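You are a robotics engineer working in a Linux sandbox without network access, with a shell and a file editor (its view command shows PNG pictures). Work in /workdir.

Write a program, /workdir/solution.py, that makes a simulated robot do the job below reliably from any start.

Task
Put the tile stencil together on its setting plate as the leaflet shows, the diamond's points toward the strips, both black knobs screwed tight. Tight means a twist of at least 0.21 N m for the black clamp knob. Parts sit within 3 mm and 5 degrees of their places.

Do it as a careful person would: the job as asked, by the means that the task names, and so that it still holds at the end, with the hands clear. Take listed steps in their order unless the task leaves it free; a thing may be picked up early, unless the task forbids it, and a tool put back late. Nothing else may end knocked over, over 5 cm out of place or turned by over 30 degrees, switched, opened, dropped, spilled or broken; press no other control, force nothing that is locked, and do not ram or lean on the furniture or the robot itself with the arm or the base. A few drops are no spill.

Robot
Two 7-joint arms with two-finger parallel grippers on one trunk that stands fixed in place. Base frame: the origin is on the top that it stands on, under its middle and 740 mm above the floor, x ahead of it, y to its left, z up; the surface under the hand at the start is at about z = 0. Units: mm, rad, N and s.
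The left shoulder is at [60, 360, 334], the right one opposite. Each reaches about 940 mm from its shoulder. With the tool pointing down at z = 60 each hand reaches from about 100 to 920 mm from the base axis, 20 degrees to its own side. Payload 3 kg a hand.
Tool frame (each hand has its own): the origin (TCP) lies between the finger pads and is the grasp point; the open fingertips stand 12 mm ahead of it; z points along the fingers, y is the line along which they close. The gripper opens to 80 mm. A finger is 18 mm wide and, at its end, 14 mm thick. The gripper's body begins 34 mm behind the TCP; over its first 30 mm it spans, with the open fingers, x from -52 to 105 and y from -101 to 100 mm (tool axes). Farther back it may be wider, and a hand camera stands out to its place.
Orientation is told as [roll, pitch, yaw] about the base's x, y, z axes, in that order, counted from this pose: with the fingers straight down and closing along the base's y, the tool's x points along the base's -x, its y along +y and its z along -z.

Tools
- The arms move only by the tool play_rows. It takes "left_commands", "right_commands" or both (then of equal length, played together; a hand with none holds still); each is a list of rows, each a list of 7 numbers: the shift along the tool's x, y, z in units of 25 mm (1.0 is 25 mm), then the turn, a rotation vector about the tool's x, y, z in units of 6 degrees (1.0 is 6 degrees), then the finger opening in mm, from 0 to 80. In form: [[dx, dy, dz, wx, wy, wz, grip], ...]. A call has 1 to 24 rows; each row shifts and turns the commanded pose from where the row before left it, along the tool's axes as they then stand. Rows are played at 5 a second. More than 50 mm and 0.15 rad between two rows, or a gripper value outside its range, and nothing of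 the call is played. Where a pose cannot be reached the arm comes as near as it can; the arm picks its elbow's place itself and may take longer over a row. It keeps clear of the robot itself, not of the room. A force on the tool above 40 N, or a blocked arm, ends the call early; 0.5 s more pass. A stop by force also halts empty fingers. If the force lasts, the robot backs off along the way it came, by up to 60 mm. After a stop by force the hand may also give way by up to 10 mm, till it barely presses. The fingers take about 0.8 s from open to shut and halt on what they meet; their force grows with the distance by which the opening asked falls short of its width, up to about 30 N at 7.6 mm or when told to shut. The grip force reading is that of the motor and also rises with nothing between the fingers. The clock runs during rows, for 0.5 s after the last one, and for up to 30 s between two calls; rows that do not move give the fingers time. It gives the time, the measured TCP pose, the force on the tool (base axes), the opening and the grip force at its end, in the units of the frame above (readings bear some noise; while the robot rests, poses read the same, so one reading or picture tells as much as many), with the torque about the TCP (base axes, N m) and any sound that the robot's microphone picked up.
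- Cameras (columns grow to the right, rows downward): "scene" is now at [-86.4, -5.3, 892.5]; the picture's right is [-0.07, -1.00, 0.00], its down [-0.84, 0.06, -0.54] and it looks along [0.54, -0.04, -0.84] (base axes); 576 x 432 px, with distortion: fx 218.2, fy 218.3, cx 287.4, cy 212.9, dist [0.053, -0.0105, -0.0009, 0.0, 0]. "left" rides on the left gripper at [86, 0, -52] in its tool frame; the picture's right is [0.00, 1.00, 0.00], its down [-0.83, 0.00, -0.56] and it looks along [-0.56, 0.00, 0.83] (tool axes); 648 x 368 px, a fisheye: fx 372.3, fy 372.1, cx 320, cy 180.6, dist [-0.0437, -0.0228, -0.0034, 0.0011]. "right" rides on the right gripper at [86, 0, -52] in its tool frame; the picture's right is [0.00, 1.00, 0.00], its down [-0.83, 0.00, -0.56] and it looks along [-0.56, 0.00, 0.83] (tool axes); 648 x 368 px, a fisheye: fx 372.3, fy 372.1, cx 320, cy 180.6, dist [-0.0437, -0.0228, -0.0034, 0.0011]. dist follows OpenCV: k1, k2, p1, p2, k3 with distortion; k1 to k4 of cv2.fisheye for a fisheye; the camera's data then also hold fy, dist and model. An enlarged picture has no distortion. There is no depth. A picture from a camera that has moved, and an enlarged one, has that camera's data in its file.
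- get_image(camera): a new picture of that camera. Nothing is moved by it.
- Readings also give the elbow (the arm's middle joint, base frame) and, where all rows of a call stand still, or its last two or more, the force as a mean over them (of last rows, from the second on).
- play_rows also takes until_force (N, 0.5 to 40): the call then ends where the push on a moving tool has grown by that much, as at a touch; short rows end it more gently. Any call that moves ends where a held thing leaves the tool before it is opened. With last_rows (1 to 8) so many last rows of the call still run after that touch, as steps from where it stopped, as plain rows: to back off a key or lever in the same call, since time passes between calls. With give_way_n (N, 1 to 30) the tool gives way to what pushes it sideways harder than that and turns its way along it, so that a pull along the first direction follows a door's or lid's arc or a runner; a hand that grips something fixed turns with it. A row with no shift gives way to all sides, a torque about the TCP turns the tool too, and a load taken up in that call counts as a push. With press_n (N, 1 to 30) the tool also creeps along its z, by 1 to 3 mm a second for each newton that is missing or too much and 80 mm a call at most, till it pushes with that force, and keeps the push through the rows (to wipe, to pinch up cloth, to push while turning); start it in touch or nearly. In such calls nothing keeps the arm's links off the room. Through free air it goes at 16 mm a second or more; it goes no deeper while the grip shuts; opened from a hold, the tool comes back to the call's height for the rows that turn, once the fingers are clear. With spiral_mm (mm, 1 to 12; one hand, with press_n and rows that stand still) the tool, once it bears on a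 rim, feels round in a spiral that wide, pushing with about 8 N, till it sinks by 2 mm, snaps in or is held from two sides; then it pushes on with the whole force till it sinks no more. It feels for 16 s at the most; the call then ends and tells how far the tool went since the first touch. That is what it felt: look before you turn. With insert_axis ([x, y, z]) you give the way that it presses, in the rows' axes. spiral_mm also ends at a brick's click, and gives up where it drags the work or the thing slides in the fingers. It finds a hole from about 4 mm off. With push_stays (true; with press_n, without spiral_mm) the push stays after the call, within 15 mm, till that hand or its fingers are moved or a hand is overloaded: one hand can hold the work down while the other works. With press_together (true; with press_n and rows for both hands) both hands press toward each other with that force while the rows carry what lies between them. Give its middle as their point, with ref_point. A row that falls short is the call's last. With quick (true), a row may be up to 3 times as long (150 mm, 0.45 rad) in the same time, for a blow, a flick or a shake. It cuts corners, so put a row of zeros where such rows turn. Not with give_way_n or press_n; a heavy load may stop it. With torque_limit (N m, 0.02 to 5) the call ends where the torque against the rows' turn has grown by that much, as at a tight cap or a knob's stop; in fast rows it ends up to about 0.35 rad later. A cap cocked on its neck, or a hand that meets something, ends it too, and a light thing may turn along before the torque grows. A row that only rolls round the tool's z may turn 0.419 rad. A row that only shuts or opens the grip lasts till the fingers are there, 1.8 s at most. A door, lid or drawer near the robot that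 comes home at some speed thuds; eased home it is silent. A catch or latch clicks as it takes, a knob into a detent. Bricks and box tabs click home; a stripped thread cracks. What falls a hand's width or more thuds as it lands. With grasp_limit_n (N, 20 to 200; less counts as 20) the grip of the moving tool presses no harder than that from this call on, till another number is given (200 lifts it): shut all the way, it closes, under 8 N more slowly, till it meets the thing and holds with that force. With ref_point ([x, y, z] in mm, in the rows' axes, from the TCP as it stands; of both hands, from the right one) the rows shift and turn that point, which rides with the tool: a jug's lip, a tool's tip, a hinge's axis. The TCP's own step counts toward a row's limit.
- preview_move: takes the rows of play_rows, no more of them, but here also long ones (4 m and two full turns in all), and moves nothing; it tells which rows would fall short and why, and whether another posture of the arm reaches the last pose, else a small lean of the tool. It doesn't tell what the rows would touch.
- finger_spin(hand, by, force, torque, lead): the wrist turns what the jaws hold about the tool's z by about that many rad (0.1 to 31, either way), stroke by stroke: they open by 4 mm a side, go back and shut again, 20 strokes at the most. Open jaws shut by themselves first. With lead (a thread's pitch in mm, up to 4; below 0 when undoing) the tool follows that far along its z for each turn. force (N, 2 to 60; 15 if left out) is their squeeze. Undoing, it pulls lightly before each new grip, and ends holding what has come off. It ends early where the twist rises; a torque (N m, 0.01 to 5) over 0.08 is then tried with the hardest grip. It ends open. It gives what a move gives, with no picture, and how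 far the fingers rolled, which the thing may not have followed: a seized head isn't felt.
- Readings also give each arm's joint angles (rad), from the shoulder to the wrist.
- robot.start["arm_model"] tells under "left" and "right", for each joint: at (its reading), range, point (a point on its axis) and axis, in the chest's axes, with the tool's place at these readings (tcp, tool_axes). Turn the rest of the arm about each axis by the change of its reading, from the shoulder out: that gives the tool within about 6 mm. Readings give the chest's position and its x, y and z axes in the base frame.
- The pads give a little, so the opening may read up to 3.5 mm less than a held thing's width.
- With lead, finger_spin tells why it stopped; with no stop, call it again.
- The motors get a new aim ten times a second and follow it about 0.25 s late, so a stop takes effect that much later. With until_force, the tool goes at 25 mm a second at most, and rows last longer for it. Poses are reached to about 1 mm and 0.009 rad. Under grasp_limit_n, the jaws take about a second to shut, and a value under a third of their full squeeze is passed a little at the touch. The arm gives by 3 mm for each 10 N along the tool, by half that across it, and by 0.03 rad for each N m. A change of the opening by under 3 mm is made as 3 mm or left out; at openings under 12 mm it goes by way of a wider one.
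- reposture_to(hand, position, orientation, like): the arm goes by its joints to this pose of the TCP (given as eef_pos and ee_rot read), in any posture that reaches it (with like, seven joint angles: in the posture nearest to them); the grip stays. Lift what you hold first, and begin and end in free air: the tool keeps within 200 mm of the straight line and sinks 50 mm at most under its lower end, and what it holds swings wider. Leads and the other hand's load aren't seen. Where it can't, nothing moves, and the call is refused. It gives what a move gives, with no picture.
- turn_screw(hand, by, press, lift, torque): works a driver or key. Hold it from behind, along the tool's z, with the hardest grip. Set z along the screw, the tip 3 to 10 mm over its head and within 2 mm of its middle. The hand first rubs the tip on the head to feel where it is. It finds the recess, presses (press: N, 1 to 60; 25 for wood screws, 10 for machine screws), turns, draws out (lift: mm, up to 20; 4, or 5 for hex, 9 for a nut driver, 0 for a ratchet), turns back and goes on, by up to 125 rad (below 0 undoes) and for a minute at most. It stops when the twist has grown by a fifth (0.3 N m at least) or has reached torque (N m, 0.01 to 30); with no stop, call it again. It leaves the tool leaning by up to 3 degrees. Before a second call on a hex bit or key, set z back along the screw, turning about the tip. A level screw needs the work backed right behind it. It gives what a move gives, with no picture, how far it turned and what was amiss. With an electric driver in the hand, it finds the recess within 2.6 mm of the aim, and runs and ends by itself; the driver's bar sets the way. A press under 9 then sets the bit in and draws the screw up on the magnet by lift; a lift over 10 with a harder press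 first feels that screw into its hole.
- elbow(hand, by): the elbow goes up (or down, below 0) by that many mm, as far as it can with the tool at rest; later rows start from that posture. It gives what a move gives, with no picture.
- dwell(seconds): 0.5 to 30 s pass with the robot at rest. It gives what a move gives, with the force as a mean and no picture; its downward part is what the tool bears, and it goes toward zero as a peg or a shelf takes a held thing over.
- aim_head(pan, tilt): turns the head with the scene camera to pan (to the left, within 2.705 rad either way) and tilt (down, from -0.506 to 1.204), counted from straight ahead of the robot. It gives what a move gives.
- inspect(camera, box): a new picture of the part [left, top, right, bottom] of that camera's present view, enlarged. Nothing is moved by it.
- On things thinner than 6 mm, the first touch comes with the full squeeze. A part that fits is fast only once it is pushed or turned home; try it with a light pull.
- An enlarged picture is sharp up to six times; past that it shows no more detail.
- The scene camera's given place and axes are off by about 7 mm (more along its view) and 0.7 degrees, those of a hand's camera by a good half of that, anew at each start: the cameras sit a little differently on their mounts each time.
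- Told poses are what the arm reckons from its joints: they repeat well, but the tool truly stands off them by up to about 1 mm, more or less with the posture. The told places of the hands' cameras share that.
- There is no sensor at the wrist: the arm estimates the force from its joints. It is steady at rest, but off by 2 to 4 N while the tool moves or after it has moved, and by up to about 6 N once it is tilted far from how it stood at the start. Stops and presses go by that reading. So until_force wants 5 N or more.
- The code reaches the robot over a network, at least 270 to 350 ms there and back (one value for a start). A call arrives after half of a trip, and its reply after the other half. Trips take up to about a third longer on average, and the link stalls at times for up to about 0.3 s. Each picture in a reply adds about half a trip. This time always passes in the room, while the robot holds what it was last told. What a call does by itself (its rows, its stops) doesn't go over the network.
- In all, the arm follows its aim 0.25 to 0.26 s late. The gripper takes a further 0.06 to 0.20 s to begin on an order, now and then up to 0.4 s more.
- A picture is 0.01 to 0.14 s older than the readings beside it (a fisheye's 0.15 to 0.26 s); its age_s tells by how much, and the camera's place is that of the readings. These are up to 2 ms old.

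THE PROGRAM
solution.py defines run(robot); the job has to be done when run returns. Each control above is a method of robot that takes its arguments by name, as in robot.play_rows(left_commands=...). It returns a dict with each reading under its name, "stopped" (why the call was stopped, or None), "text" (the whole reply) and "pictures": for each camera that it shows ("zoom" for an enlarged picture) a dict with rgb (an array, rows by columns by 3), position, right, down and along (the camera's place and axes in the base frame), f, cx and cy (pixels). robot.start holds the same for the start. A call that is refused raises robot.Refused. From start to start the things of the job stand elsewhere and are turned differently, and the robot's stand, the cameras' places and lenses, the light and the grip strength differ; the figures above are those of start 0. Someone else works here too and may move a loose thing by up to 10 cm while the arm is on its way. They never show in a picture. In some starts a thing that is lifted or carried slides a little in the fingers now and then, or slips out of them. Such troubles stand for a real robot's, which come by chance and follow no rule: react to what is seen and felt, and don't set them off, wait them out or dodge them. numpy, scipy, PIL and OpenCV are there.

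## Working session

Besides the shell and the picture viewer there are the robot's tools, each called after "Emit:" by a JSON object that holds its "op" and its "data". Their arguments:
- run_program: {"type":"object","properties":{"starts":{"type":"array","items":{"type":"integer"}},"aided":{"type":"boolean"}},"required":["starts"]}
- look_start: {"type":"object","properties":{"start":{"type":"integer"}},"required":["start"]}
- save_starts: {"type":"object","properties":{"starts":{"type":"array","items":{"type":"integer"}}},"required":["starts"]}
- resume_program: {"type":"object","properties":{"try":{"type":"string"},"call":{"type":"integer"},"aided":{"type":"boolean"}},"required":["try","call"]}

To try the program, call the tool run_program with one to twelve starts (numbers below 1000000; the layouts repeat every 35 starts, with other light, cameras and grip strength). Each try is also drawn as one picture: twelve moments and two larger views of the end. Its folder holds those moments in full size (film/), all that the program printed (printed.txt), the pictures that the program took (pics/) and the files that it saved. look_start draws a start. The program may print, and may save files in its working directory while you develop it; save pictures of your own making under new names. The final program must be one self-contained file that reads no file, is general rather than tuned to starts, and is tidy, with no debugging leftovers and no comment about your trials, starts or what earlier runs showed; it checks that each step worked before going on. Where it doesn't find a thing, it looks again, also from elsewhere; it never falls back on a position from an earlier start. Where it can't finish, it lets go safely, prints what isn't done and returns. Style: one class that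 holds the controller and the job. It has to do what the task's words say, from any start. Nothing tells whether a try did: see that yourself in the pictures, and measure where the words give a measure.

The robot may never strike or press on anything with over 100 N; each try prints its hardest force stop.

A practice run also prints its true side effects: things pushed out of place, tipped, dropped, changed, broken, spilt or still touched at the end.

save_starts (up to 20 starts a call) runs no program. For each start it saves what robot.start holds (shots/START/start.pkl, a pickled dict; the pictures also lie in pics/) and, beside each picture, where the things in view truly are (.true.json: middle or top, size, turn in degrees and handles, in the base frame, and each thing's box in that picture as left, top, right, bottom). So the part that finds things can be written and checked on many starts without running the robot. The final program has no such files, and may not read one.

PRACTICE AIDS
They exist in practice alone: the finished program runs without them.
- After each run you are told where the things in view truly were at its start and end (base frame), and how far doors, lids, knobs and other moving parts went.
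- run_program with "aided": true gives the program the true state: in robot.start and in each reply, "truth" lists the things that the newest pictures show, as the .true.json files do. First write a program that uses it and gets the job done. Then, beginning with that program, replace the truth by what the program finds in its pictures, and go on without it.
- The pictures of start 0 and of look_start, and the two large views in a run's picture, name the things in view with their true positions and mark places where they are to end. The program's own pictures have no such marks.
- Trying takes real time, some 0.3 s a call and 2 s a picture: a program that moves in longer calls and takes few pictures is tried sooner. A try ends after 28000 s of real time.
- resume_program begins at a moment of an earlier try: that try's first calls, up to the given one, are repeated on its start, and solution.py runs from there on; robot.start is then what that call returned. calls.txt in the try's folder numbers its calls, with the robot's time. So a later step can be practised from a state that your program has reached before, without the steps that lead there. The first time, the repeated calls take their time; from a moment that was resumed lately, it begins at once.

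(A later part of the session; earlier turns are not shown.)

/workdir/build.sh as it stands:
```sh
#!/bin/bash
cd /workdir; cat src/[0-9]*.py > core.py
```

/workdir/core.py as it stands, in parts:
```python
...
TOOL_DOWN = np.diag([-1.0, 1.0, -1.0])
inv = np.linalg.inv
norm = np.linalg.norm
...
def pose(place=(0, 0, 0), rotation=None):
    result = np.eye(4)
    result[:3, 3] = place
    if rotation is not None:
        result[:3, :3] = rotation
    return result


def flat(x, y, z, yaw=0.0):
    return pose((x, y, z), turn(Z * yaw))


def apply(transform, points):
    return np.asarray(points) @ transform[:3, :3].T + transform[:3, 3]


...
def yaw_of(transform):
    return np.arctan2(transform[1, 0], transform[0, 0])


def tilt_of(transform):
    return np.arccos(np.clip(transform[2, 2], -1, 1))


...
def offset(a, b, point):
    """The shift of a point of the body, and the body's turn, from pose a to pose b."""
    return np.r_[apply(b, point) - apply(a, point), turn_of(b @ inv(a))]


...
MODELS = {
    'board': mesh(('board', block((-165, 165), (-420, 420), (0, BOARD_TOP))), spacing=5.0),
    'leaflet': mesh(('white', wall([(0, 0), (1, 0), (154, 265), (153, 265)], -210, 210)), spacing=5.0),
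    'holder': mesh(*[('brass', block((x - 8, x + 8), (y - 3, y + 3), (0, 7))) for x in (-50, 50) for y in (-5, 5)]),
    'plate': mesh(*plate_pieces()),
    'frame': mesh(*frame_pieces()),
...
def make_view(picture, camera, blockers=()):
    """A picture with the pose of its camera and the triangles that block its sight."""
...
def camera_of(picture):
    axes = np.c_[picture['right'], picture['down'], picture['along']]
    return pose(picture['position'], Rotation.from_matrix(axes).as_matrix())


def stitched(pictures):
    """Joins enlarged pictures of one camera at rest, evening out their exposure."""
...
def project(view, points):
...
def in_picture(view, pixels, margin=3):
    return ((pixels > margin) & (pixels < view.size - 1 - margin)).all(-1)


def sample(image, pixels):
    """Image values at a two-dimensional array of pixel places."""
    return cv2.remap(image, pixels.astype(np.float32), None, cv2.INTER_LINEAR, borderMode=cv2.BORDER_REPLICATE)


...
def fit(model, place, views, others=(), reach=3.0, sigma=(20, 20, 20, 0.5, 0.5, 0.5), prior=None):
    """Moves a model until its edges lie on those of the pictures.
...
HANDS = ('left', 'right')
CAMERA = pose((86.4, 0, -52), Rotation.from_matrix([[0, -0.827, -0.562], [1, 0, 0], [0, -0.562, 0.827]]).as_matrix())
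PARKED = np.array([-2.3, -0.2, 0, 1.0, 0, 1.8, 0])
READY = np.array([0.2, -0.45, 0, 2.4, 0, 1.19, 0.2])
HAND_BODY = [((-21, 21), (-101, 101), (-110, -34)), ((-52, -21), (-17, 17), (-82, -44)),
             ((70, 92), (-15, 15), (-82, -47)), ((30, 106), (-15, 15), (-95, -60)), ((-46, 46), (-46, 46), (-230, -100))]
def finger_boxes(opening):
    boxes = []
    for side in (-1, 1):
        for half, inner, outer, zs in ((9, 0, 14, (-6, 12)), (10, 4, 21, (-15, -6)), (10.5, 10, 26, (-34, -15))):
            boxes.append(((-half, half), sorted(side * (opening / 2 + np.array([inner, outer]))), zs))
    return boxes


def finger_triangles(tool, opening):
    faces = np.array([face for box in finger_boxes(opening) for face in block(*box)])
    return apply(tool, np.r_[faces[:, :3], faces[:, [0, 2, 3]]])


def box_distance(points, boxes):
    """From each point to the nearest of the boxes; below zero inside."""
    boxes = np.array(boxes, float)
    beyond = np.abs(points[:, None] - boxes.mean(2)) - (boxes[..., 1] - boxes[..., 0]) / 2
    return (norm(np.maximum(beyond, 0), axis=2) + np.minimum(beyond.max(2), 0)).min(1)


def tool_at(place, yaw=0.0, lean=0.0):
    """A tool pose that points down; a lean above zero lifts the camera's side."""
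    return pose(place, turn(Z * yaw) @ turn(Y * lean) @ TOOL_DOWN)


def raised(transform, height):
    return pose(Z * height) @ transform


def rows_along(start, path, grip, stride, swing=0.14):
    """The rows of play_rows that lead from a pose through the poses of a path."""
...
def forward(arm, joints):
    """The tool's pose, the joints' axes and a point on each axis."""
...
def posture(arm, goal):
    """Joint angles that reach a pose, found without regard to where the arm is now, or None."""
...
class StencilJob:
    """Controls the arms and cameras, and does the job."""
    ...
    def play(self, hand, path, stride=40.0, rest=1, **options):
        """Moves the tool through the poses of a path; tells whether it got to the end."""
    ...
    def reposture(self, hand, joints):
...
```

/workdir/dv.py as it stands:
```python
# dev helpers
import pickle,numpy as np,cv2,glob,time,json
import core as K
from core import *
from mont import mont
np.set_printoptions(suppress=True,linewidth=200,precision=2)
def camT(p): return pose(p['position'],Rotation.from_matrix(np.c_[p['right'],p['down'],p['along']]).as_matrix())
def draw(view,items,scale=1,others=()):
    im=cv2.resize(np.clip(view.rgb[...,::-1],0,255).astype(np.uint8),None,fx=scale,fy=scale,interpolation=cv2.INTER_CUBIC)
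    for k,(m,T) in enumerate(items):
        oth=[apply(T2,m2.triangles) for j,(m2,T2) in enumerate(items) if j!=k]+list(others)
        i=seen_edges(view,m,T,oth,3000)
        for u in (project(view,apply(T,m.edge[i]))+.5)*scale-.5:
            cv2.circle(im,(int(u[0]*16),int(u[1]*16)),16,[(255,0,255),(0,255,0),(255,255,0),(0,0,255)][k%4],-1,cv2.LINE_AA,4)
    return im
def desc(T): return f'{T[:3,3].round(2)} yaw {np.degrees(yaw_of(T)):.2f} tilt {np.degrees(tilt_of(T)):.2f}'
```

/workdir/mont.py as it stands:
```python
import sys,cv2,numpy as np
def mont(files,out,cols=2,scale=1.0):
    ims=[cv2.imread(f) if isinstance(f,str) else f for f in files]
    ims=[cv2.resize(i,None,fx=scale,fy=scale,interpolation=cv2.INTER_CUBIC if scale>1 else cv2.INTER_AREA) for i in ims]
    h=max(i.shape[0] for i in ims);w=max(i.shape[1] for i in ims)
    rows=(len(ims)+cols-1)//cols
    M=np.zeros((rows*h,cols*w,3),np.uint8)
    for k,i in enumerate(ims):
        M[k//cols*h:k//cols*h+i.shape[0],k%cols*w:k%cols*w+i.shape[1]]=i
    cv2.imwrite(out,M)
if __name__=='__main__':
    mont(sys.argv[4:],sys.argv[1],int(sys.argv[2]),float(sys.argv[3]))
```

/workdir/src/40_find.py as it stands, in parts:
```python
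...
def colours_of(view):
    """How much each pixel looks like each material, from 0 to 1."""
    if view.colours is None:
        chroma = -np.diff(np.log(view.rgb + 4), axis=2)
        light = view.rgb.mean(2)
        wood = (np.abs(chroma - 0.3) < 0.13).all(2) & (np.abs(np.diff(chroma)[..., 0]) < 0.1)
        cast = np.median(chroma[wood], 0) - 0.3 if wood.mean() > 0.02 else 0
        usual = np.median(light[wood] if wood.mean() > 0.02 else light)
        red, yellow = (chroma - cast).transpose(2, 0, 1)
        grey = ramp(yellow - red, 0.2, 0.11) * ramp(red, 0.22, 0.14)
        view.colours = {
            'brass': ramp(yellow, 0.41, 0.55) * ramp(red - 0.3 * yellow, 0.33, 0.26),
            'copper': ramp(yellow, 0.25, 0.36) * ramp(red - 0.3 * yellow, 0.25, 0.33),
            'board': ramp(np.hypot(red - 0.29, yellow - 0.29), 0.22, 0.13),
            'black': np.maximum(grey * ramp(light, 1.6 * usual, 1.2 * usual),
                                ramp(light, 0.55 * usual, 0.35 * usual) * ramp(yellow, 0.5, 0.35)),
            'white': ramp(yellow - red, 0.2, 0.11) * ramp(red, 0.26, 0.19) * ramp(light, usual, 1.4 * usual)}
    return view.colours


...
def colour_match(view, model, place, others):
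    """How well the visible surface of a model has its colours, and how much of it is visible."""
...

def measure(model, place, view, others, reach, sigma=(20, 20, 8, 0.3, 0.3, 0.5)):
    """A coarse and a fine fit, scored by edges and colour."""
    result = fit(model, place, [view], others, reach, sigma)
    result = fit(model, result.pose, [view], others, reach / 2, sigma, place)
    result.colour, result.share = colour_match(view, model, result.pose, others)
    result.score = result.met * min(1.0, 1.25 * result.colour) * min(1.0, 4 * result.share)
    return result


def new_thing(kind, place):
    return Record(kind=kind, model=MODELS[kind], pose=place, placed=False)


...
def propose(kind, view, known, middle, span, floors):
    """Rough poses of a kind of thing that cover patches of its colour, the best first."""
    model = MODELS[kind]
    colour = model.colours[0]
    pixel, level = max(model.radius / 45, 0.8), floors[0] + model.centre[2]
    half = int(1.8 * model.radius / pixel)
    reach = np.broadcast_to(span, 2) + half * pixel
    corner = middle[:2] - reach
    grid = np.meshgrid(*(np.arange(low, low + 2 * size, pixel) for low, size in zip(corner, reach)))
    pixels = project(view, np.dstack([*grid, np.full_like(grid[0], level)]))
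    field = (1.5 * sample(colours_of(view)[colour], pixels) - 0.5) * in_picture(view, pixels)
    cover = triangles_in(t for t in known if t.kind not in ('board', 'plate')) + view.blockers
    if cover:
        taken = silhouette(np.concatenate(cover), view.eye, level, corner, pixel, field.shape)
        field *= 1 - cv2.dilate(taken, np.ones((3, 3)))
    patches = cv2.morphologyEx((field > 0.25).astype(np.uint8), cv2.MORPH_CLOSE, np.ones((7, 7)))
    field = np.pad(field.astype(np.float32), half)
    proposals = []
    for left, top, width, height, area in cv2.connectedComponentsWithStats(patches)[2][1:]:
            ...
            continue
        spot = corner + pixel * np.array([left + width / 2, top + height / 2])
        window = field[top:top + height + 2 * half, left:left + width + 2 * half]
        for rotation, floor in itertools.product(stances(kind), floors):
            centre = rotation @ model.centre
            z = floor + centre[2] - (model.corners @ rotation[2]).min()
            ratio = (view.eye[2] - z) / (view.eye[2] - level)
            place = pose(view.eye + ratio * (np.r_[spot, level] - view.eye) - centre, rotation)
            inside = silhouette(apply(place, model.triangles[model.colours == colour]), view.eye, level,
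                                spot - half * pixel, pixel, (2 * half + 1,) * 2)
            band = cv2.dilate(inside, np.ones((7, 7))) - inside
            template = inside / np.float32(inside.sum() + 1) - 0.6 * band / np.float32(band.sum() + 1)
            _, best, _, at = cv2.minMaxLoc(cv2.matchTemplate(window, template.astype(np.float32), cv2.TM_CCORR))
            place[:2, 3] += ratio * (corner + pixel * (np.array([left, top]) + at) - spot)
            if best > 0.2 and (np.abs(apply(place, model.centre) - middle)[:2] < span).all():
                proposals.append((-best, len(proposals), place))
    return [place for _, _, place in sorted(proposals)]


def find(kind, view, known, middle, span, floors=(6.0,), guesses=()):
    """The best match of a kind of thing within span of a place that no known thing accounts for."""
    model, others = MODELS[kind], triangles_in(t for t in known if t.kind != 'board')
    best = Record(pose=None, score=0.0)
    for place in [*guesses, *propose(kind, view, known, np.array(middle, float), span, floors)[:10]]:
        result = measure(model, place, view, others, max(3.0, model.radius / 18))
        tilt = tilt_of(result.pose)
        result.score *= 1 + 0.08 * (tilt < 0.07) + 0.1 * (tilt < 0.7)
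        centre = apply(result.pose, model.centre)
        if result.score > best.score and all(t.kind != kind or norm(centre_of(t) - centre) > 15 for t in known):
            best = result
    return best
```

View /workdir/v/m.png

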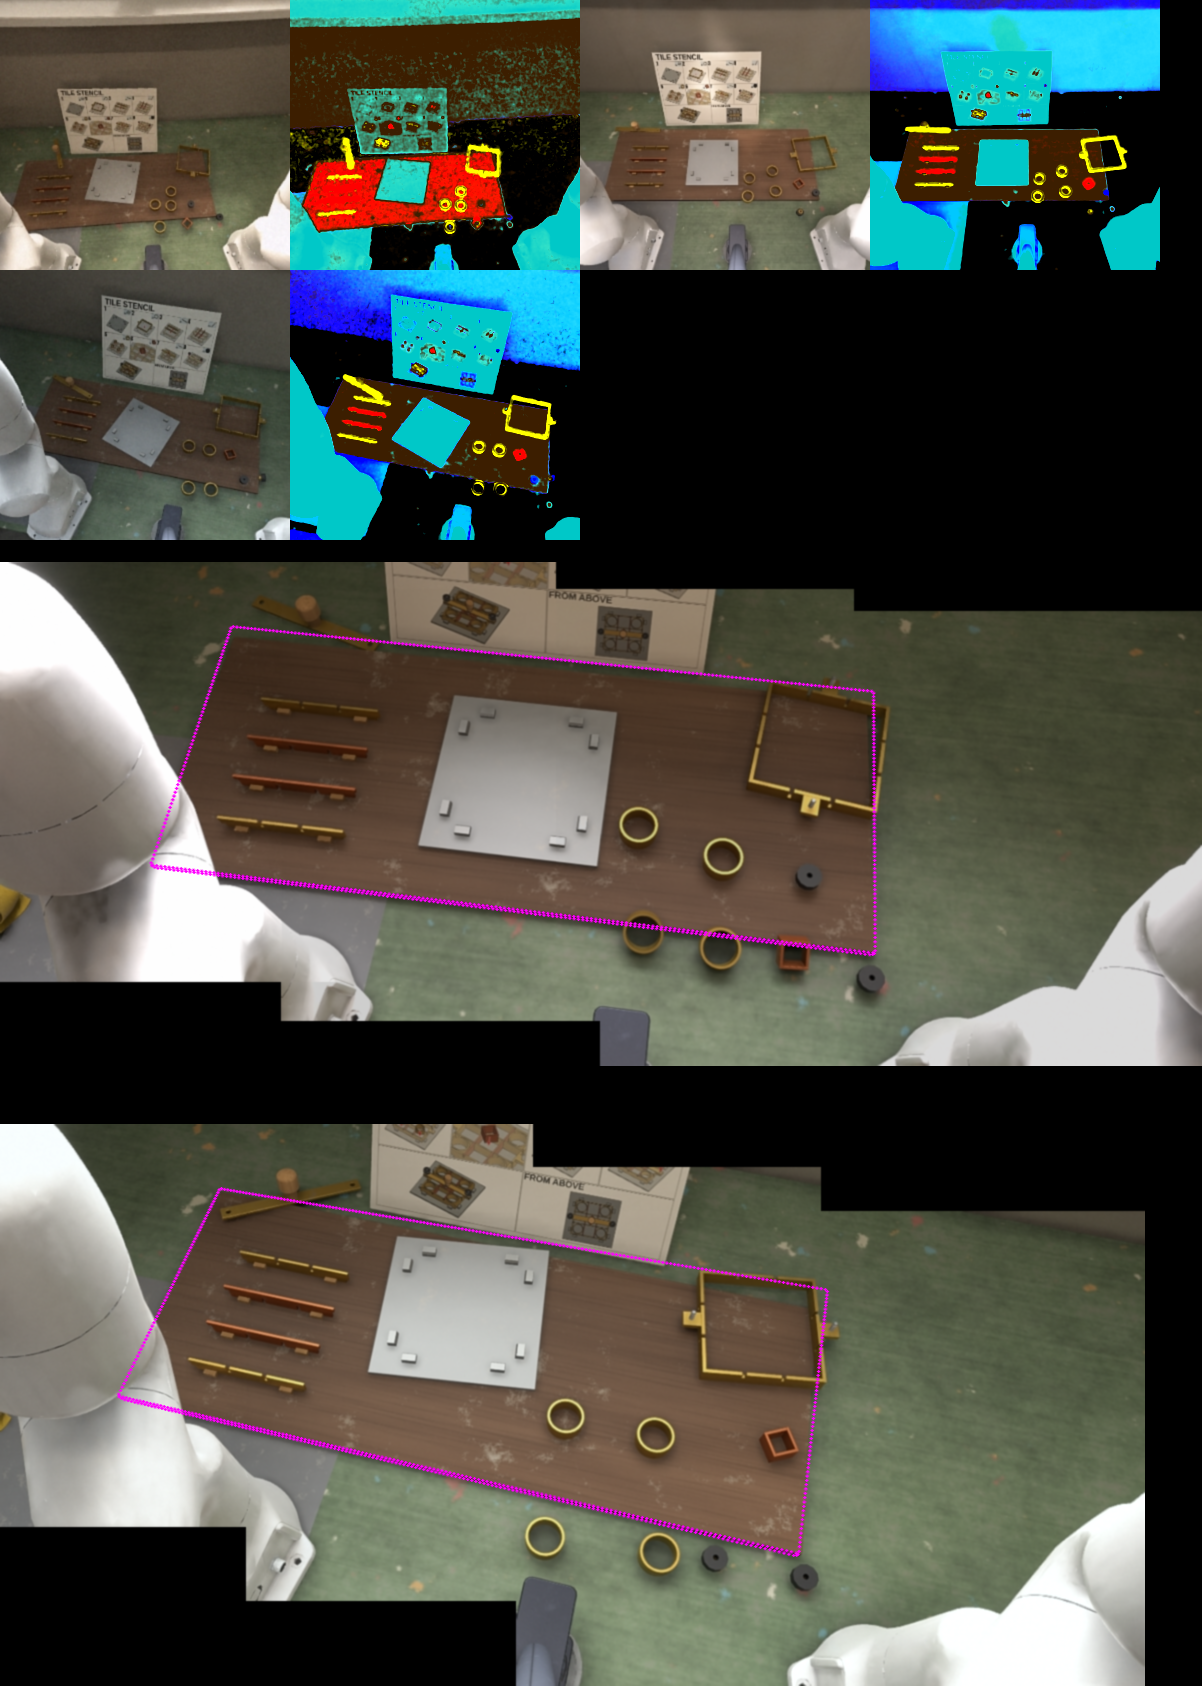

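```bash
cd /workdir && python3 - <<'E'
s=open('src/40_find.py').read()
a=s.index("        chroma = -np.diff");b=s.index("        grey = ramp")
s=s[:a]+'''        chroma = -np.diff(np.log(view.rgb + 4), axis=2)
        light = view.rgb.mean(2)
        spots = project(view, np.mgrid[100:520:6, -500:600:6, 6:7].reshape(3, -1).T)
        column, row = spots[in_picture(view, spots)].astype(int).T
        tint = chroma[row, column]
        wood = (np.abs(tint - 0.3) < 0.13).all(1) & (np.abs(tint[:, 0] - tint[:, 1]) < 0.1)
        cast, usual = 0, np.median(light)
        if wood.sum() > max(20, 0.1 * len(wood)):
            cast, usual = np.median(tint[wood], 0) - 0.3, np.median(light[row, column][wood])
        red, yellow = (chroma - cast).transpose(2, 0, 1)
'''+s[b:]
s=s.replace("""    colour = model.colours[0]
    pixel, level = max(model.radius / 45, 0.8), floors[0] + model.centre[2]
    half = int(1.8 * model.radius / pixel)
""","""    paint = np.max([image for name, image in colours_of(view).items() if np.mean(model.skin_colour == name) > 0.15], 0)
    pixel, level = np.clip(model.radius / 45, 0.8, 4.0), floors[0] + model.centre[2]
    half = int((1.2 * model.radius + 20) / pixel)
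""").replace("sample(colours_of(view)[colour], pixels) - 0.5","sample(paint, pixels) - 0.5").replace("apply(place, model.triangles[model.colours == colour]), view.eye, level,\n                                spot - half * pixel, pixel, (2 * half + 1,) * 2)","apply(place, model.triangles), view.eye, level, spot - half * pixel, pixel,\n                                (2 * half + 1,) * 2)")
s=s.replace("""                proposals.append((-best, len(proposals), place))
    return [place for _, _, place in sorted(proposals)]
""","""                proposals.append((best, place))
    proposals = sorted(proposals, key=lambda p: -p[0])[:50]
    return [place for _, place in sorted(proposals, key=lambda p: -p[0] - colour_match(view, model, p[1], [])[0])]
""")
s=s.replace("result = measure(model, place, view, others, max(3.0, model.radius / 18))","result = measure(model, place, view, others, np.clip(model.radius / 18, 3, 8), (20, 20, 8, sway, sway, 0.5))")
s=s.replace("    best = Record(pose=None, score=0.0)\n","    sway = 0.01 if kind in ('board', 'leaflet', 'plate') else 0.3\n    best = Record(pose=None, score=0.0)\n")
s=s.replace("def measure(model, place, view, others, reach, sigma=(20, 20, 8, 0.3, 0.3, 0.5)):","def measure(model, place, view, others, reach, sigma):")
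open('src/40_find.py','w').write(s)
E
./build.sh; cat > t2.py <<'E'
from dv import *
import sys
NAME={'setting plate':'plate','stencil frame':'frame','brass ring':'ring','copper diamond':'diamond','stencil handle':'handle','black clamp knob':'knob'}
KIT=['plate','frame','handle']+['brass strip']*2+['copper strip']*2+['ring']*4+['diamond']+['knob']*2
for s in map(int,sys.argv[1:]):
    d=pickle.load(open(f'runs/008_start{s}/data.pkl','rb'))
    st=stitched(d['tiles']);cam=camera_of(st);v=make_view(st,cam);line='';t0=time.time()
    b=find('board',v,[],(380,50,0),(300,560),(0.,));line+=f'board {b.score:.2f} '
    b=fit(MODELS['board'],b.pose,[v],[],3,(10,10,15,.03,.03,.05))
    C=flat(*b.pose[:2,3],0,yaw_of(b.pose))@inv(b.pose);v=make_view(st,C@cam);B=C@b.pose
    p=find('plate',v,[],(380,50,0),(300,560),(12.,));x=d['truth'][0];dy=(np.radians(x['yaw'])-yaw_of(p.pose)+np.pi/4)%(np.pi/2)-np.pi/4
    line+=f'plate z {p.pose[2,3]:.1f} '
    C2=flat(*x['centre'][:2],0,dy)@inv(flat(*p.pose[:2,3],0));cam=C2@C@cam;line+=desc(C2@B)+'; '
    v=make_view(st,cam);wide=make_view(d['scene'],cam);known=[]
    for n,k in enumerate(['leaflet']+KIT+['ring','diamond','knob','brass strip','copper strip']):
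        if k=='leaflet': r=find(k,wide,known,(620,100,0),(150,400),(0.,))
        else: r=find(k,v,known,(380,50,0),(300,560))
        if r.pose is None: continue
        c=apply(r.pose,MODELS[k].centre);tr=[x for x in d['truth'] if NAME.get(x['name'],x['name'])==k]
        x=min(tr,key=lambda x:norm(c-x['centre'])) if tr else None
        line+=f'{"EXTRA " if n>len(KIT) else ""}{k[:5]} {r.score:.2f} '+(str(c.round().astype(int)) if x is None or n>len(KIT) else f"d{norm((c-x['centre'])):.0f}"+(f' t{np.degrees(tilt_of(r.pose)):.0f}/{x["tilt"]}' if abs(np.degrees(tilt_of(r.pose))-x['tilt'])>4 else ''))+'; '
        if r.score>.15 and n<=len(KIT): known.append(new_thing(k,r.pose))
    print(s,f'{time.time()-t0:.0f}s',line)
    line=''
    for p in d['shots']:
        cam=camera_of(p);tool=cam@inv(CAMERA);v=make_view(p,cam,[finger_triangles(tool,80)]);x=p['thing'];k=NAME.get(x['name'],x['name'])
        t=time.time();r=find(k,v,[],np.array(x['centre'])+np.random.uniform(-10,10,3),25)
        if r.pose is None: line+=f'{k} NONE; ';continue
        c=apply(r.pose,MODELS[k].centre)
        line+=f"{k[:5]} {r.score:.2f} {(c-x['centre']).round().astype(int)} t{np.degrees(tilt_of(r.pose)):.0f}/{x['tilt']}; "
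    print('   hand',line)
E
python3 t2.py 0 3 4 9 > v/a.txt & python3 t2.py 13 17 23 24 > v/b.txt; wait; cat v/a.txt v/b.txt
```

```text
0 37s board 0.71 plate z 8.8 [351.18 149.32   0.  ] yaw 0.06 tilt 0.00; leafl 1.06 [616 156 135]; plate 0.76 d4; frame 0.66 d2; handl 0.66 d9; brass 0.79 d4; brass 0.76 d4; coppe 0.83 d3; coppe 0.83 d4; ring 0.95 d7; ring 0.94 d7; ring 0.93 d5; ring 0.92 d3; diamo 0.93 d3; knob 0.87 d3; knob 0.89 d8; EXTRA knob 0.20 [334 593  18]; 
   hand handl 0.54 [-1  0  3] t4/5; brass 0.82 [-5  9  3] t13/0; coppe 0.66 [ 0 -3  4] t5/0; ring NONE; diamo 0.79 [0 0 6] t16/17; knob 0.95 [-1  0  7] t0/0; frame 0.70 [-1  1  8] t6/6; knob 0.84 [-1  0  7] t15/15; 
3 31s board 0.75 plate z 9.4 [351.79  99.39   0.  ] yaw 0.06 tilt 0.00; leafl 1.04 [622 114 133]; plate 0.74 d3; frame 0.80 d2; handl 0.73 d5; brass 0.83 d4; brass 0.81 d5; coppe 0.84 d3; coppe 0.84 d4; ring 1.01 d8; ring 0.99 d7; ring 0.98 d7; ring 0.96 d8; diamo 0.94 d7; knob 0.97 d1; knob 0.76 d4; EXTRA knob 0.28 [171 415  18]; 
   hand handl 0.71 [ 3  3 -7] t1/0; brass 0.97 [ 1 -2 -4] t14/0; coppe 0.91 [ 4 -1 -3] t6/0; ring 0.89 [ 5 -3 -7] t1/0; knob 0.75 [ 5 -2 -7] t179/180; diamo 0.87 [ 5 -3 -7] t0/0; frame 0.72 [ 4 -2 -6] t0/0; 
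4 30s board 0.58 plate z 8.5 [351.3  149.75   0.  ] yaw 0.05 tilt 0.00; leafl 1.03 [613 149 135]; plate 0.80 d4; frame 0.74 d2; handl 0.65 d4; brass 0.72 d4; brass 0.71 d6; coppe 0.78 d6; coppe 0.78 d3; ring 0.92 d7; ring 0.85 d7; ring 0.78 d7; ring 0.74 d5 t17/27; diamo 0.68 d4; knob 0.74 d4; knob 0.74 d9 t6/0; EXTRA knob 0.30 [ 675 -270   19]; 
   hand handl 0.80 [-3  1 -1] t1/0; brass 0.93 [-4  4 -1] t16/0; coppe 0.92 [0 1 2] t6/0; ring 0.87 [-2  2 -1] t0/0; ring 0.81 [-1  3 -1] t28/27; ring 0.83 [ 0  4 -2] t20/20; diamo 0.81 [-1  3 -2] t34/33; knob 0.83 [-3  2 -1] t1/0; frame 0.72 [-3  2 -1] t0/0; 
9 34s board 0.70 plate z 9.3 [351.58 149.46  -0.  ] yaw 0.07 tilt 0.00; leafl 1.03 [618 145 134]; plate 0.83 d3; frame 0.79 d2; handl 0.56 d21 t93/9; brass 0.78 d5; brass 0.70 d4; coppe 0.79 d4; coppe 0.78 d5; ring 0.87 d3; ring 0.87 d9 t15/0; ring 0.86 d7; ring 0.85 d7; diamo 0.88 d7; knob 0.76 d7 t5/0; knob 0.90 d6; EXTRA knob 0.30 [327 580  17]; 
   hand handl 0.62 [ 2 -7 -2] t8/9; brass 0.84 [ 4  6 -3] t10/0; coppe 0.82 [ 6 -3 -1] t1/0; ring NONE; knob 0.99 [-3 -7 -2] t1/0; frame 0.80 [-2 -8 -2] t1/0; diamo 0.87 [-4 -7 -3] t1/0; 
13 47s board 0.63 plate z 8.7 [351.32  50.48  -0.  ] yaw -0.02 tilt 0.00; leafl 1.01 [613  49 134]; plate 0.82 d3; frame 0.79 d2; handl 0.72 d7; brass 0.81 d3; brass 0.80 d4; coppe 0.82 d5; coppe 0.82 d5; ring 0.84 d6; ring 0.81 d6; ring 0.79 d2; ring 0.75 d5; diamo 0.86 d8 t5/0; knob 0.75 d3; knob 0.85 d5; EXTRA knob 0.27 [ 662 -300   15]; 
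   hand handl 0.68 [ 5 -2 -5] t5/6; brass 0.90 [-1  0  0] t13/0; coppe 0.96 [ 1 18  1] t6/0; ring 0.78 [ 4 -6 -5] t0/0; frame 0.69 [ 5 -2 -4] t0/0; diamo 0.86 [ 5 -4 -5] t0/0; knob 0.68 [ 4 -4 -4] t1/0; knob 0.73 [ 5 -5 -5] t13/13; 
17 38s board 0.72 plate z 8.9 [352.16  50.06   0.  ] yaw 0.38 tilt 0.00; leafl 1.03 [613  51 135]; plate 0.80 d3; frame 0.77 d2; handl 0.72 d3; brass 0.79 d3; brass 0.75 d4; coppe 0.81 d3; coppe 0.80 d2; ring 0.92 d9; ring 0.90 d9; ring 0.90 d9; ring 0.89 d2; diamo 0.80 d5; knob 0.79 d4; knob 0.77 d5; EXTRA knob 0.25 [170 415  17]; 
   hand handl 0.79 [ 2  0 -4] t1/0; brass 0.94 [ 1 21 -3] t10/0; coppe 0.96 [  4 -18  -2] t13/0; ring 0.91 [ 3 -1 -5] t0/0; frame 0.82 [ 2 -1 -4] t0/0; knob 0.90 [ 2 -2 -5] t1/0; diamo 0.84 [ 2 -4 -5] t29/30; 
23 37s board 0.69 plate z 7.2 [350.69 149.35  -0.  ] yaw 0.41 tilt 0.00; leafl 1.04 [626 167 133]; plate 0.76 d5; frame 0.76 d1; handl 0.70 d14; brass 0.84 d7; brass 0.81 d6; coppe 0.85 d5; coppe 0.84 d4; ring 1.00 d4; ring 0.95 d8; ring 0.93 d3; ring 0.93 d3; diamo 0.91 d6; knob 0.77 d2; knob 0.60 d3; EXTRA knob 0.32 [168 411  18]; 
   hand handl 0.73 [-5 -3  5] t1/0; brass 0.95 [-7  7  5] t10/0; coppe 0.94 [-4 -5  4] t8/0; ring NONE; ring 0.87 [-5 -1  4] t19/19; diamo 0.81 [-5  0  4] t0/0; frame 0.76 [-5  1  5] t1/0; knob 0.84 [-6  2  4] t1/0; knob 0.67 [-5 -1  4] t58/58; 
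24 22s board 0.70 plate z 10.1 [352.01 149.68   0.  ] yaw -0.13 tilt 0.00; leafl 1.03 [617 165 133]; plate 0.78 d2; frame 0.75 d2; handl 0.73 d4; brass 0.79 d6; brass 0.72 d5; coppe 0.79 d4; coppe 0.78 d4; ring 0.95 d6; ring 0.96 d4; ring 0.94 d8; ring 0.91 d2; diamo 0.59 d3 t7/0; knob 0.94 d3; knob 0.73 d6; EXTRA knob 0.29 [ 80 -17  18]; 
   hand brass 0.91 [-2  6 -2] t11/0; coppe 0.73 [ 2 -5 -2] t6/0; handl 0.69 [-3 -2  4] t1/0; ring 0.89 [-3  0  3] t1/0; frame 0.77 [-4 -2  5] t1/0; diamo 0.92 [-2  0  3] t1/0; knob 0.76 [-3  1  4] t90/90; 
```

```bash
cd /workdir && cat cal2.py; cat runs/007_start24/solution.py
```

```text
from dv import *
A=pickle.load(open('runs/005_start24/shots.pkl','rb'));S=pickle.load(open('runs/007_start24/shots.pkl','rb'))
def reg(lo,hi):
    a,b=make_view(lo,camT(lo)),make_view(hi,camT(hi));h,w=b.rgb.shape[:2]
    g=np.stack(np.meshgrid(np.arange(w),np.arange(h)),-1)
    rays=np.dstack([(g-b.middle)/b.focal,np.ones((h,w))])*300
    W=sample(a.rgb,project(a,apply(a.camera,rays.reshape(-1,3))).reshape(h,w,2)).mean(2)
    B=cv2.GaussianBlur(b.rgb.mean(2),(0,0),b.focal[0]/a.focal[0]*.7)
    s=(slice(60,-60),)*2
    M=cv2.findTransformECC(B[s],W[s],np.eye(2,3,dtype=np.float32),cv2.MOTION_AFFINE)[1]
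    c=np.array([w/2-60,h/2-60,1])
    print(round(a.focal[0]),round(b.focal[0]),'shift in lo px',(M@c-c[:2])*a.focal[0]/b.focal[0],'scale',(np.diag(M)-1)*1000)
for i in (0,2,4,9): reg(A[i],A[i+1])
for i in (4,6,8,30,32): reg(S[i],S[i+1])
for i in (1,2,3): reg(S[0],S[i])
rng=np.random.default_rng(0);cum=np.zeros(3);k=20;NOM=pose((86.4,0,-52),np.array([[0,-.827,-.5622],[1,0,0],[0,-.5622,.827]]));T0=None
for i in range(36):
    d=np.array([0,0,4.*(-1)**i]) if i<20 else np.r_[rng.normal(0,.8,2),4.*(-1)**i];cum+=d
    if i>=26:
        T=camT(S[k])@inv(NOM);k+=1
        if T0 is None: T0=T@pose(-cum)
        print((inv(T0)@T)[:3,3]-cum,turn_of(inv(T0)@T)*1000)
import sys,os
sys.path.insert(0,'/workdir')
from lib0 import *
def run(robot):
    b=B(robot);M=robot.start['arm_model']
    def rep(h,q):
        T=fk(M[h],q)[0]
        e=Rot.from_matrix(T[:3,:3]@R0).as_euler('xyz')
        t0=b.last['clock']
        try:
            b.last=robot.reposture_to(hand=h,position=T[:3,3].tolist(),orientation=e.tolist(),like=[float(x) for x in q])
            print(h,'rep',T[:3,3].round(),np.round(q,2),b.last[h+'_joint angles'],b.last['clock']-t0,b.last['stopped'])
        except robot.Refused as x: print('refused',x)
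    PARK=[-2.3,-0.2,0,1.0,0,1.8,0]
    HOME=[0.3,-0.35,0,2.3,0,1.2,0]
    rep('right',PARK)
    rep('left',PARK)
    p=b.pic('scene')
    for c in ([350,430,0],[350,80,0],[350,-250,0]):
        u=project(p,np.array(c)+np.array([[x,y,0] for x in(-260,260) for y in(-180,180)]))
        b.pic('scene',[*u.min(0).round().astype(int).tolist(),*u.max(0).round().astype(int).tolist()])
    c=np.array([383,128,18])
    for h,y0 in (('left',-0.6),('right',1.0)):
        rep(h,HOME)
        for dy,pitch,d in [(0,-.3,300),(-1.2,-.3,300),(-1.2,0,220),(0,0,220),(1.2,0,220),(1.2,-.3,300),(.6,-.55,260),(-.6,.1,170)]:
            b.move(h,lookpose(c,d,y0+dy,pitch),hold=2)
            b.pic(h);b.pic(h,[140,0,500,360])
        if h=='left':
            b.move(h,pose([400,150,75],[0,0,-.6]),g=30)
            rng=np.random.default_rng(0);cum=np.zeros(3);p0=np.array(b.last[h+'_eef_pos'])
            for i in range(36):
                d=np.array([0,0,4.*(-1)**i]) if i<20 else np.r_[rng.normal(0,.8,2),4.*(-1)**i]
                kw=dict(until_force=8) if 10<=i<20 or i>=28 else {}
                b.last=robot.play_rows(left_commands=[[*(d/25),0,0,0,30]],**kw);cum+=d
                print(i,(b.T(h)[:3,:3].T@(np.array(b.last[h+'_eef_pos'])-p0)-cum).round(1),b.last[h+'_ee_rot'],b.last['clock'],b.last[h+'_ft_force'])
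                if i>=26: b.pic(h)
            b.move(h,pose([400,150,250],[0,0,-.6]))
        rep(h,PARK)
    b.save()
```

```bash
cd /workdir && cat cal.py; cat runs/007_start24/calls.txt | head -12; grep rep runs/007_start24/printed.txt
```

```text
from dv import *
from scipy.optimize import least_squares
S=pickle.load(open('runs/007_start24/shots.pkl','rb'))
m=MODELS['plate'];T0=flat(383,128,12,np.radians(-2));rng=np.random.default_rng(0)
def pfit(p):
    v=make_view(p,camT(p))
    best=max((fit(m,nudged(T0,np.r_[rng.normal(0,3,3),0,0,0],T0[:3,3]),[v],reach=6,sigma=(8,8,8,.03,.03,.03)) for _ in range(10)),key=lambda f:f.met)
    return fit(m,best.pose,[v],reach=1.5,sigma=(8,8,8,.03,.03,.03))
NOM=pose((86.4,0,-52),np.array([[0,-.827,-.5622],[1,0,0],[0,-.5622,.827]]))
for h,sl in (('left',S[4:20]),('right',S[30:46])):
    F=[pfit(p) for p in sl]
    for i in range(0,16,2): print(desc(F[i].pose),round(F[i].met,2),'| zoom diff',offset(F[i].pose,F[i+1].pose,Z*6)*[1,1,1,1e3,1e3,1e3],round(F[i+1].met,2))
    for par in (0,1):
      for var in ('cam','tool'):
        def res(x):
            D=pose(x[:3],turn(x[3:6]));P=nudged(T0,x[6:],T0[:3,3]);out=[]
            for p,f in list(zip(sl,F))[par::2]:
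                C=camT(p);B=C if var=='cam' else p['tool']@NOM
                out.append(offset(P,B@D@inv(C)@f.pose,Z*6)*[1,1,1,100,100,100])
            return np.r_[np.ravel(out),x[:3]/20]
        r=least_squares(res,np.zeros(12),x_scale=[1,1,1,.01,.01,.01]*2)
        print(h,'zoom' if par else 'native',var,'mount',r.x[:3],r.x[3:6]*1000,'plate',r.x[6:9],r.x[9:]*1000,'rms',np.sqrt((r.fun[:-3].reshape(-1,6)**2).mean(0)))
print('small moves')
for p in S[20:30]:
    v=make_view(p,camT(p));f=max((fit(m,nudged(T0,np.r_[rng.normal(0,3,3),0,0,0],T0[:3,3]),[v],reach=5,sigma=(8,8,8,.01,.01,.01)) for _ in range(20)),key=lambda f:f.met)
    f=fit(m,f.pose,[v],reach=1.5,sigma=(8,8,8,.03,.03,.03))
    print(apply(f.pose,[60,-60,6]),apply(p['tool']@NOM@inv(camT(p))@f.pose,[60,-60,6]),round(f.met,2))
1 5.4 s reposture_to
2 10.3 s reposture_to
3 10.8 s get_image
4 11.4 s inspect
5 11.9 s inspect
6 12.4 s inspect
7 17.8 s reposture_to
8 20.2 s play_rows
9 20.5 s get_image
10 21.2 s inspect
11 24.4 s play_rows
12 24.7 s get_image
right rep [-219. -672.  855.] [-2.3 -0.2  0.   1.   0.   1.8  0. ] [-2.142, -0.201, -0.112, 0.998, -0.04, 1.801, 0.019] 5.4 None
left rep [-219.  672.  855.] [-2.3 -0.2  0.   1.   0.   1.8  0. ] [-2.208, -0.199, -0.066, 1.0, -0.024, 1.801, 0.012] 4.9 None
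left rep [483. 229. 386.] [ 0.3  -0.35  0.    2.3   0.    1.2   0.  ] [0.284, -0.349, 0.017, 2.299, 0.003, 1.201, -0.003] 7.5 None
left rep [-219.  672.  855.] [-2.3 -0.2  0.   1.   0.   1.8  0. ] [-2.196, -0.201, -0.072, 1.0, -0.031, 1.801, 0.012] 6.0 None
right rep [ 483. -229.  386.] [ 0.3  -0.35  0.    2.3   0.    1.2   0.  ] [0.291, -0.349, 0.007, 2.299, 0.005, 1.201, -0.003] 5.200000000000003 None
right rep [-219. -672.  855.] [-2.3 -0.2  0.   1.   0.   1.8  0. ] [-2.189, -0.206, -0.075, 1.007, -0.035, 1.794, 0.017] 8.100000000000023 None
```

```bash
cd /workdir && cat > t1.py <<'E'
from dv import *
for s in (0,1,5,9,13,20):
    st=pickle.load(open(f'shots/{s}/start.pkl','rb'))
    for h in HANDS:
        T=pose(st[h+'_eef_pos'],Rotation.from_euler('xyz',st[h+'_ee_rot']).as_matrix()@TOOL_DOWN)
        print(s,h,offset(T@CAMERA,camera_of(st['pictures'][h]),(0,0,0))*[1,1,1,1e3,1e3,1e3],st['pictures'][h]['f'],st['arm_model'][h]['point'][0],st['arm_model'][h]['axis'][0])
print(st['arm_model']['left']['range'],st['arm_model']['right']['range'])
E
python3 t1.py
cat > solution.py <<'E'
import sys,os
sys.path.insert(0,'/workdir')
from core import *
import pickle
def run(robot):
    j=StencilJob(robot);rng=np.random.default_rng(1);log=[]
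    for h in HANDS:
        j.play(h,[raised(j.arms[h].at,400-j.arms[h].at[2,3])]);j.reposture(h,PARKED)
    shown=0
    for h in HANDS:
        arm=j.arms[h];j.reposture(h,READY);n=0
        while n<170:
            side=rng.choice([-1,1]);r=rng.uniform(110,260);a=rng.uniform(-.5,1.5)
            c=np.array([60+r*np.cos(a),side*(360-r*np.sin(a)),rng.choice([25,25,110])])
            if rng.random()<.2: c=np.array([rng.uniform(90,200),rng.uniform(-120,120),c[2]])
            g=tool_at(c,rng.uniform(-np.pi,np.pi),rng.choice([0,0,.26,.52,.78,-.26,-.52]))
            up=raised(g,150-g[2,3]);qg,qb,qa=posture(arm,g),posture(arm,up),posture(arm,arm.at)
            if qg is None or qb is None: continue
            n+=1
            path=[forward(arm,qa+s*(qb-qa))[0] for s in np.linspace(0,1,9)[1:-1]]+[up,g]
            rows=rows_along(arm.at,path,40,1e4,10)
            try: r=robot.preview_move(**{h+'_commands':rows})
            except robot.Refused as e: print('refused',e);continue
            bad=[k for k in r if 'short' in k]
            if bad and shown<4 or n==1: print(r['text'][:700]);shown+=1
            log.append((h,g,qg,bool(bad),r['text']))
        j.reposture(h,PARKED)
    pickle.dump((log,j.arms),open('log.pkl','wb'))
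E
```

```text
0 left [-0.5  -0.4  -0.3   0.41 -0.08 -0.04] 372.3 [60.0, 360.0, 0.0] [0.0, 0.0, -1.0]
0 right [-0.1   0.2   0.1   0.   -0.66  0.  ] 372.3 [60.0, -360.0, 0.0] [0.0, 0.0, 1.0]
1 left [ 0.4   0.7  -0.7  -1.22 -1.61 -1.2 ] 372.3 [60.0, 360.0, 0.0] [0.0, 0.0, -1.0]
1 right [ 0.5  -0.1   0.4  -2.01 -1.25 -0.07] 372.3 [60.0, -360.0, 0.0] [0.0, 0.0, 1.0]
5 left [-0.1   0.57 -0.3  -0.12  0.2  -1.61] 372.3 [60.0, 360.0, 0.0] [0.0, 0.0, -1.0]
5 right [ 0.5   0.3   0.27  0.21  0.89 -0.32] 372.3 [60.0, -360.0, 0.0] [0.0, 0.0, 1.0]
9 left [-0.3  -0.9  -0.3  -0.41  0.97 -0.29] 372.3 [60.0, 360.0, 0.0] [0.0, 0.0, -1.0]
9 right [-0.4  -0.1   0.   -0.34  1.06 -0.5 ] 372.3 [60.0, -360.0, 0.0] [0.0, 0.0, 1.0]
13 left [-0.2  -0.2  -0.1  -1.1   1.33 -0.17] 372.3 [60.0, 360.0, 0.0] [0.0, 0.0, -1.0]
13 right [ 0.   -0.1   0.07 -1.16  2.2   0.64] 372.3 [60.0, -360.0, 0.0] [0.0, 0.0, 1.0]
20 left [ 0.4   0.93 -0.43 -1.63  0.17  1.12] 372.3 [60.0, 360.0, 0.0] [0.0, 0.0, -1.0]
20 right [ 0.5   0.3   0.1  -0.81 -1.47  1.34] 372.3 [60.0, -360.0, 0.0] [0.0, 0.0, 1.0]
[[-2.86234, 2.86234], [-1.72788, 1.72788], [-2.86234, 2.86234], [0.10472, 3.03687], [-2.86234, 2.86234], [-0.57596, 3.12414], [-3.64774, 2.07694]] [[-2.86234, 2.86234], [-1.72788, 1.72788], [-2.86234, 2.86234], [0.10472, 3.03687], [-2.86234, 2.86234], [-0.57596, 3.12414], [-3.64774, 2.07694]]
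```

Emit:
{"op": "run_program", "data": {"starts": [24]}}

```text
start 24: the program ran to its end; ended at 171 s after 348 calls; force stops 0; side effects: none; picture: runs/009_start24/film.png
truly, at the start (base frame, mm): setting plate middle [383.0, 128.0, 19.0], turned -2.0 degrees; stencil frame middle [459.0, -180.0, 31.0], turned 179.0 degrees; brass strip middle [248.0, 415.0, 23.0], turned -90.0 degrees; copper strip middle [303.0, 415.0, 23.0], turned -90.0 degrees; brass strip middle [413.0, 415.0, 23.0], turned -90.0 degrees; copper strip middle [358.0, 415.0, 23.0], turned -90.0 degrees; brass ring middle [303.0, -20.0, 23.0], turned -90.0 degrees; brass ring middle [135.0, -80.0, 11.0], turned -125.0 degrees; brass ring middle [208.0, -16.0, 23.0], turned 165.0 degrees; brass ring middle [298.0, -101.0, 23.0], turned 141.0 degrees; copper diamond middle [137.0, -185.0, 11.0], turned -62.0 degrees; stencil handle middle [478.0, 415.0, 37.0], turned -90.0 degrees; black clamp knob middle [168.0, -236.0, 13.0], turned -99.0 degrees; black clamp knob middle [310.0, -258.0, 22.0], turned 102.0 degrees; stencil leaflet middle [637.0, 166.0, 133.0], turned -90.0 degrees; stencil ware board middle [353.0, 150.0, 10.0], turned -90.0 degrees
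truly, at the end (base frame, mm): setting plate middle [383.0, 128.0, 19.0], turned -2.0 degrees; stencil frame middle [459.0, -180.0, 31.0], turned 179.0 degrees; brass strip middle [248.0, 415.0, 23.0], turned -90.0 degrees; copper strip middle [303.0, 415.0, 23.0], turned -90.0 degrees; brass strip middle [413.0, 415.0, 23.0], turned -90.0 degrees; copper strip middle [358.0, 415.0, 23.0], turned -90.0 degrees; brass ring middle [303.0, -20.0, 23.0], turned -90.0 degrees; brass ring middle [135.0, -80.0, 11.0], turned -125.0 degrees; brass ring middle [208.0, -16.0, 23.0], turned 165.0 degrees; brass ring middle [298.0, -101.0, 23.0], turned 141.0 degrees; copper diamond middle [137.0, -185.0, 11.0], turned -62.0 degrees; stencil handle middle [478.0, 415.0, 37.0], turned -90.0 degrees; black clamp knob middle [168.0, -236.0, 13.0], turned -99.0 degrees; black clamp knob middle [310.0, -258.0, 22.0], turned 102.0 degrees
every row is in reach
left hand would fall short: row 8, 9 (row 8: the arm would meet the other arm; short by 10.0 mm and 0.0 rad; no clear posture reaches the last pose from here)
left hand would fall short: row 8, 9 (row 8: the arm would meet the other arm; short by 58.0 mm and 0.227 rad; no clear posture reaches the last pose from here; it does with the tool turned by [-0.367, -0.087, -0.367] rad about the base axes)
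left hand would fall short: row 8, 9 (row 8: the arm would meet the other arm; short by 4.0 mm and 0.017 rad; another posture of the arm reaches the last pose)
every row is in reach
```

```bash
cd /workdir && cat > t1.py <<'E'
from dv import *
import re,collections
log,arms=pickle.load(open('runs/009_start24/log.pkl','rb'))
print(collections.Counter(re.sub(r'[\d.]+','N',re.search(r'\(row \d+: ([^;]*)',t).group(1)) for h,g,q,b,t in log if b))
# distance of hand boxes / wrist to the base axes
boxes=HAND_BODY+finger_boxes(40)
rows=[]
for h,g,q,b,t in log:
    arm=arms[h];up=raised(g,150-g[2,3]);out=[]
    for T in (g,up):
        d=[]
        for y in (360,-360):
            line=np.c_[np.full(45,60),np.full(45,y),np.arange(45)*8]
            d.append(box_distance(apply(inv(T),line),boxes).min())
        line=np.c_[np.full(45,0),np.full(45,0),np.arange(45)*8];d.append(box_distance(apply(inv(T),line),boxes).min())
        out.append(d)
    d=np.min(out,0);own,oth=(d[0],d[1]) if h=='left' else (d[1],d[0])
    rows.append((own,oth,d[2],b,h,g[:3,3].round(),re.search(r'short: (.*?;.*?);',t).group(1)[:90] if b else ''))
for col,name in ((0,'own'),(1,'other'),(2,'pole')):
    R=sorted([r for r in rows if np.argmin([r[0],r[1],r[2]+30])==col],key=lambda r:r[col])
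    print(name,' '.join(f'{r[col]:.0f}{"X" if r[3] else ""}' for r in R))
for r in rows:
    if r[3] and min(r[0],r[1])>105: print([round(x) for x in r[:3]],*r[4:])
E
python3 t1.py
```

```text
Counter({'the arm would meet the other arm': 111, "the arm would meet the robot's body": 40})
own 145 149 159 182 188 188 190 196 196 200 201 216 223
other -24X -14X -5X -3X -2X 1X 1X 5X 6X 6X 7X 8X 9X 9X 13X 15X 16X 16X 17X 18X 20X 22X 23X 24X 25X 25X 27X 28X 30X 32X 32X 33X 33X 34X 35X 35X 35X 36X 37X 37X 38X 40X 40X 41X 42X 45X 46X 48X 48X 49X 49X 50X 50X 51X 52X 52X 52X 53X 53X 54X 55X 56X 57X 58X 59X 59X 59X 59X 59X 60X 61X 61X 61X 62X 62X 63X 63X 63X 63X 63X 63X 64X 65X 65X 65X 65X 66 66X 66X 66X 67X 68X 69X 69X 70X 71X 72X 73X 73X 73X 73X 73X 74X 74X 74X 75X 75X 75X 75X 76X 76 77 77X 78X 81X 81X 83X 83X 84X 85 86X 87X 87X 89X 89X 90X 93X 93X 94X 95X 95 96X 96X 96X 96 97 97X 97X 99X 100 101X 104 104X 104 106 108 109 111X 112 114 114 115 116 116 118 119 119 121X 122 122 122 127 128 128 129 130 130 131 132 133 133 135 135 135 136 139 139 140 140 140 140 141 141 142 142 143 143 143 143 144 144 145 145 147 148 150 152 153 155 156 157 161 161 165 174X 177 178 178X 180 183 201 202 207 207 213
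pole -10X -9X -9X -8X -5X -2 -1X -1X 10 11 20 22X 23X 24X 26X 26X 27 28X 31 32 33 37 37 38 38 39 41 42 43 45 45 48 48 51 53 54 56 56 57 59 60 60 61 61 61 63 65 66 67 68 69 69 70 73 73 74 75 76 76 76 79 79 79 81 81 81 82 84 84 86 87 87 87 91 92 93 96 97 98 101 102 103 104 106 106 106 108 109 109 110 110 111 112 117 118 120 122 123 126 126 128 129 133 134 138 139 139 140 142 148 150 177
[205, 305, -10] left [101.   6.  25.] row 8, 9 (row 8: the arm would meet the robot's body; short by 5.0 mm and 0.035 rad
[211, 298, 23] left [93. 88. 25.] row 9 (row 9: the arm would meet the robot's body; short by 49.0 mm and 0.0 rad
[253, 306, -5] left [ 95. -15. 110.] row 9 (row 9: the arm would meet the robot's body; short by 36.0 mm and 0.0 rad
[301, 276, 26] left [118. -47.  25.] row 9 (row 9: the arm would meet the robot's body; short by 29.0 mm and 0.0 rad
[307, 201, 22] left [122.  -6.  25.] row 9 (row 9: the arm would meet the robot's body; short by 31.0 mm and 0.0 rad
[260, 304, -8] right [93.  5. 25.] row 8, 9 (row 8: the arm would meet the robot's body; short by 6.0 mm and 0.017 rad
[296, 229, -1] right [186.  26.  25.] row 9 (row 9: the arm would meet the robot's body; short by 47.0 mm and 0.0 rad
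[702, 174, 415] right [281. 410. 110.] row 8, 9 (row 8: the arm would meet the other arm; short by 41.0 mm and 0.14 rad
[248, 257, -9] right [100.  42. 110.] row 9 (row 9: the arm would meet the robot's body; short by 40.0 mm and 0.0 rad
[711, 121, 409] right [274. 435. 110.] row 8, 9 (row 8: the arm would meet the other arm; short by 77.0 mm and 0.244 rad
[340, 174, -1] right [96. 51. 25.] row 8, 9 (row 8: the arm would meet the robot's body; short by 47.0 mm and 0.209 rad
[700, 178, 401] right [298. 407. 110.] row 8, 9 (row 8: the arm would meet the other arm; short by 29.0 mm and 0.087 rad
[285, 246, 26] right [152.  26.  25.] row 9 (row 9: the arm would meet the robot's body; short by 31.0 mm and 0.0 rad
[273, 237, -9] right [91. 23. 25.] row 8, 9 (row 8: the arm would meet the robot's body; short by 30.0 mm and 0.035 rad
[371, 132, 28] right [121. 142.  25.] row 9 (row 9: the arm would meet the robot's body; short by 81.0 mm and 0.0 rad
[666, 111, 376] right [213. 370.  25.] row 8, 9 (row 8: the arm would meet the other arm; short by 20.0 mm and 0.07 rad
[306, 275, 24] right [121.  36.  25.] row 9 (row 9: the arm would meet the robot's body; short by 34.0 mm and 0.0 rad
```

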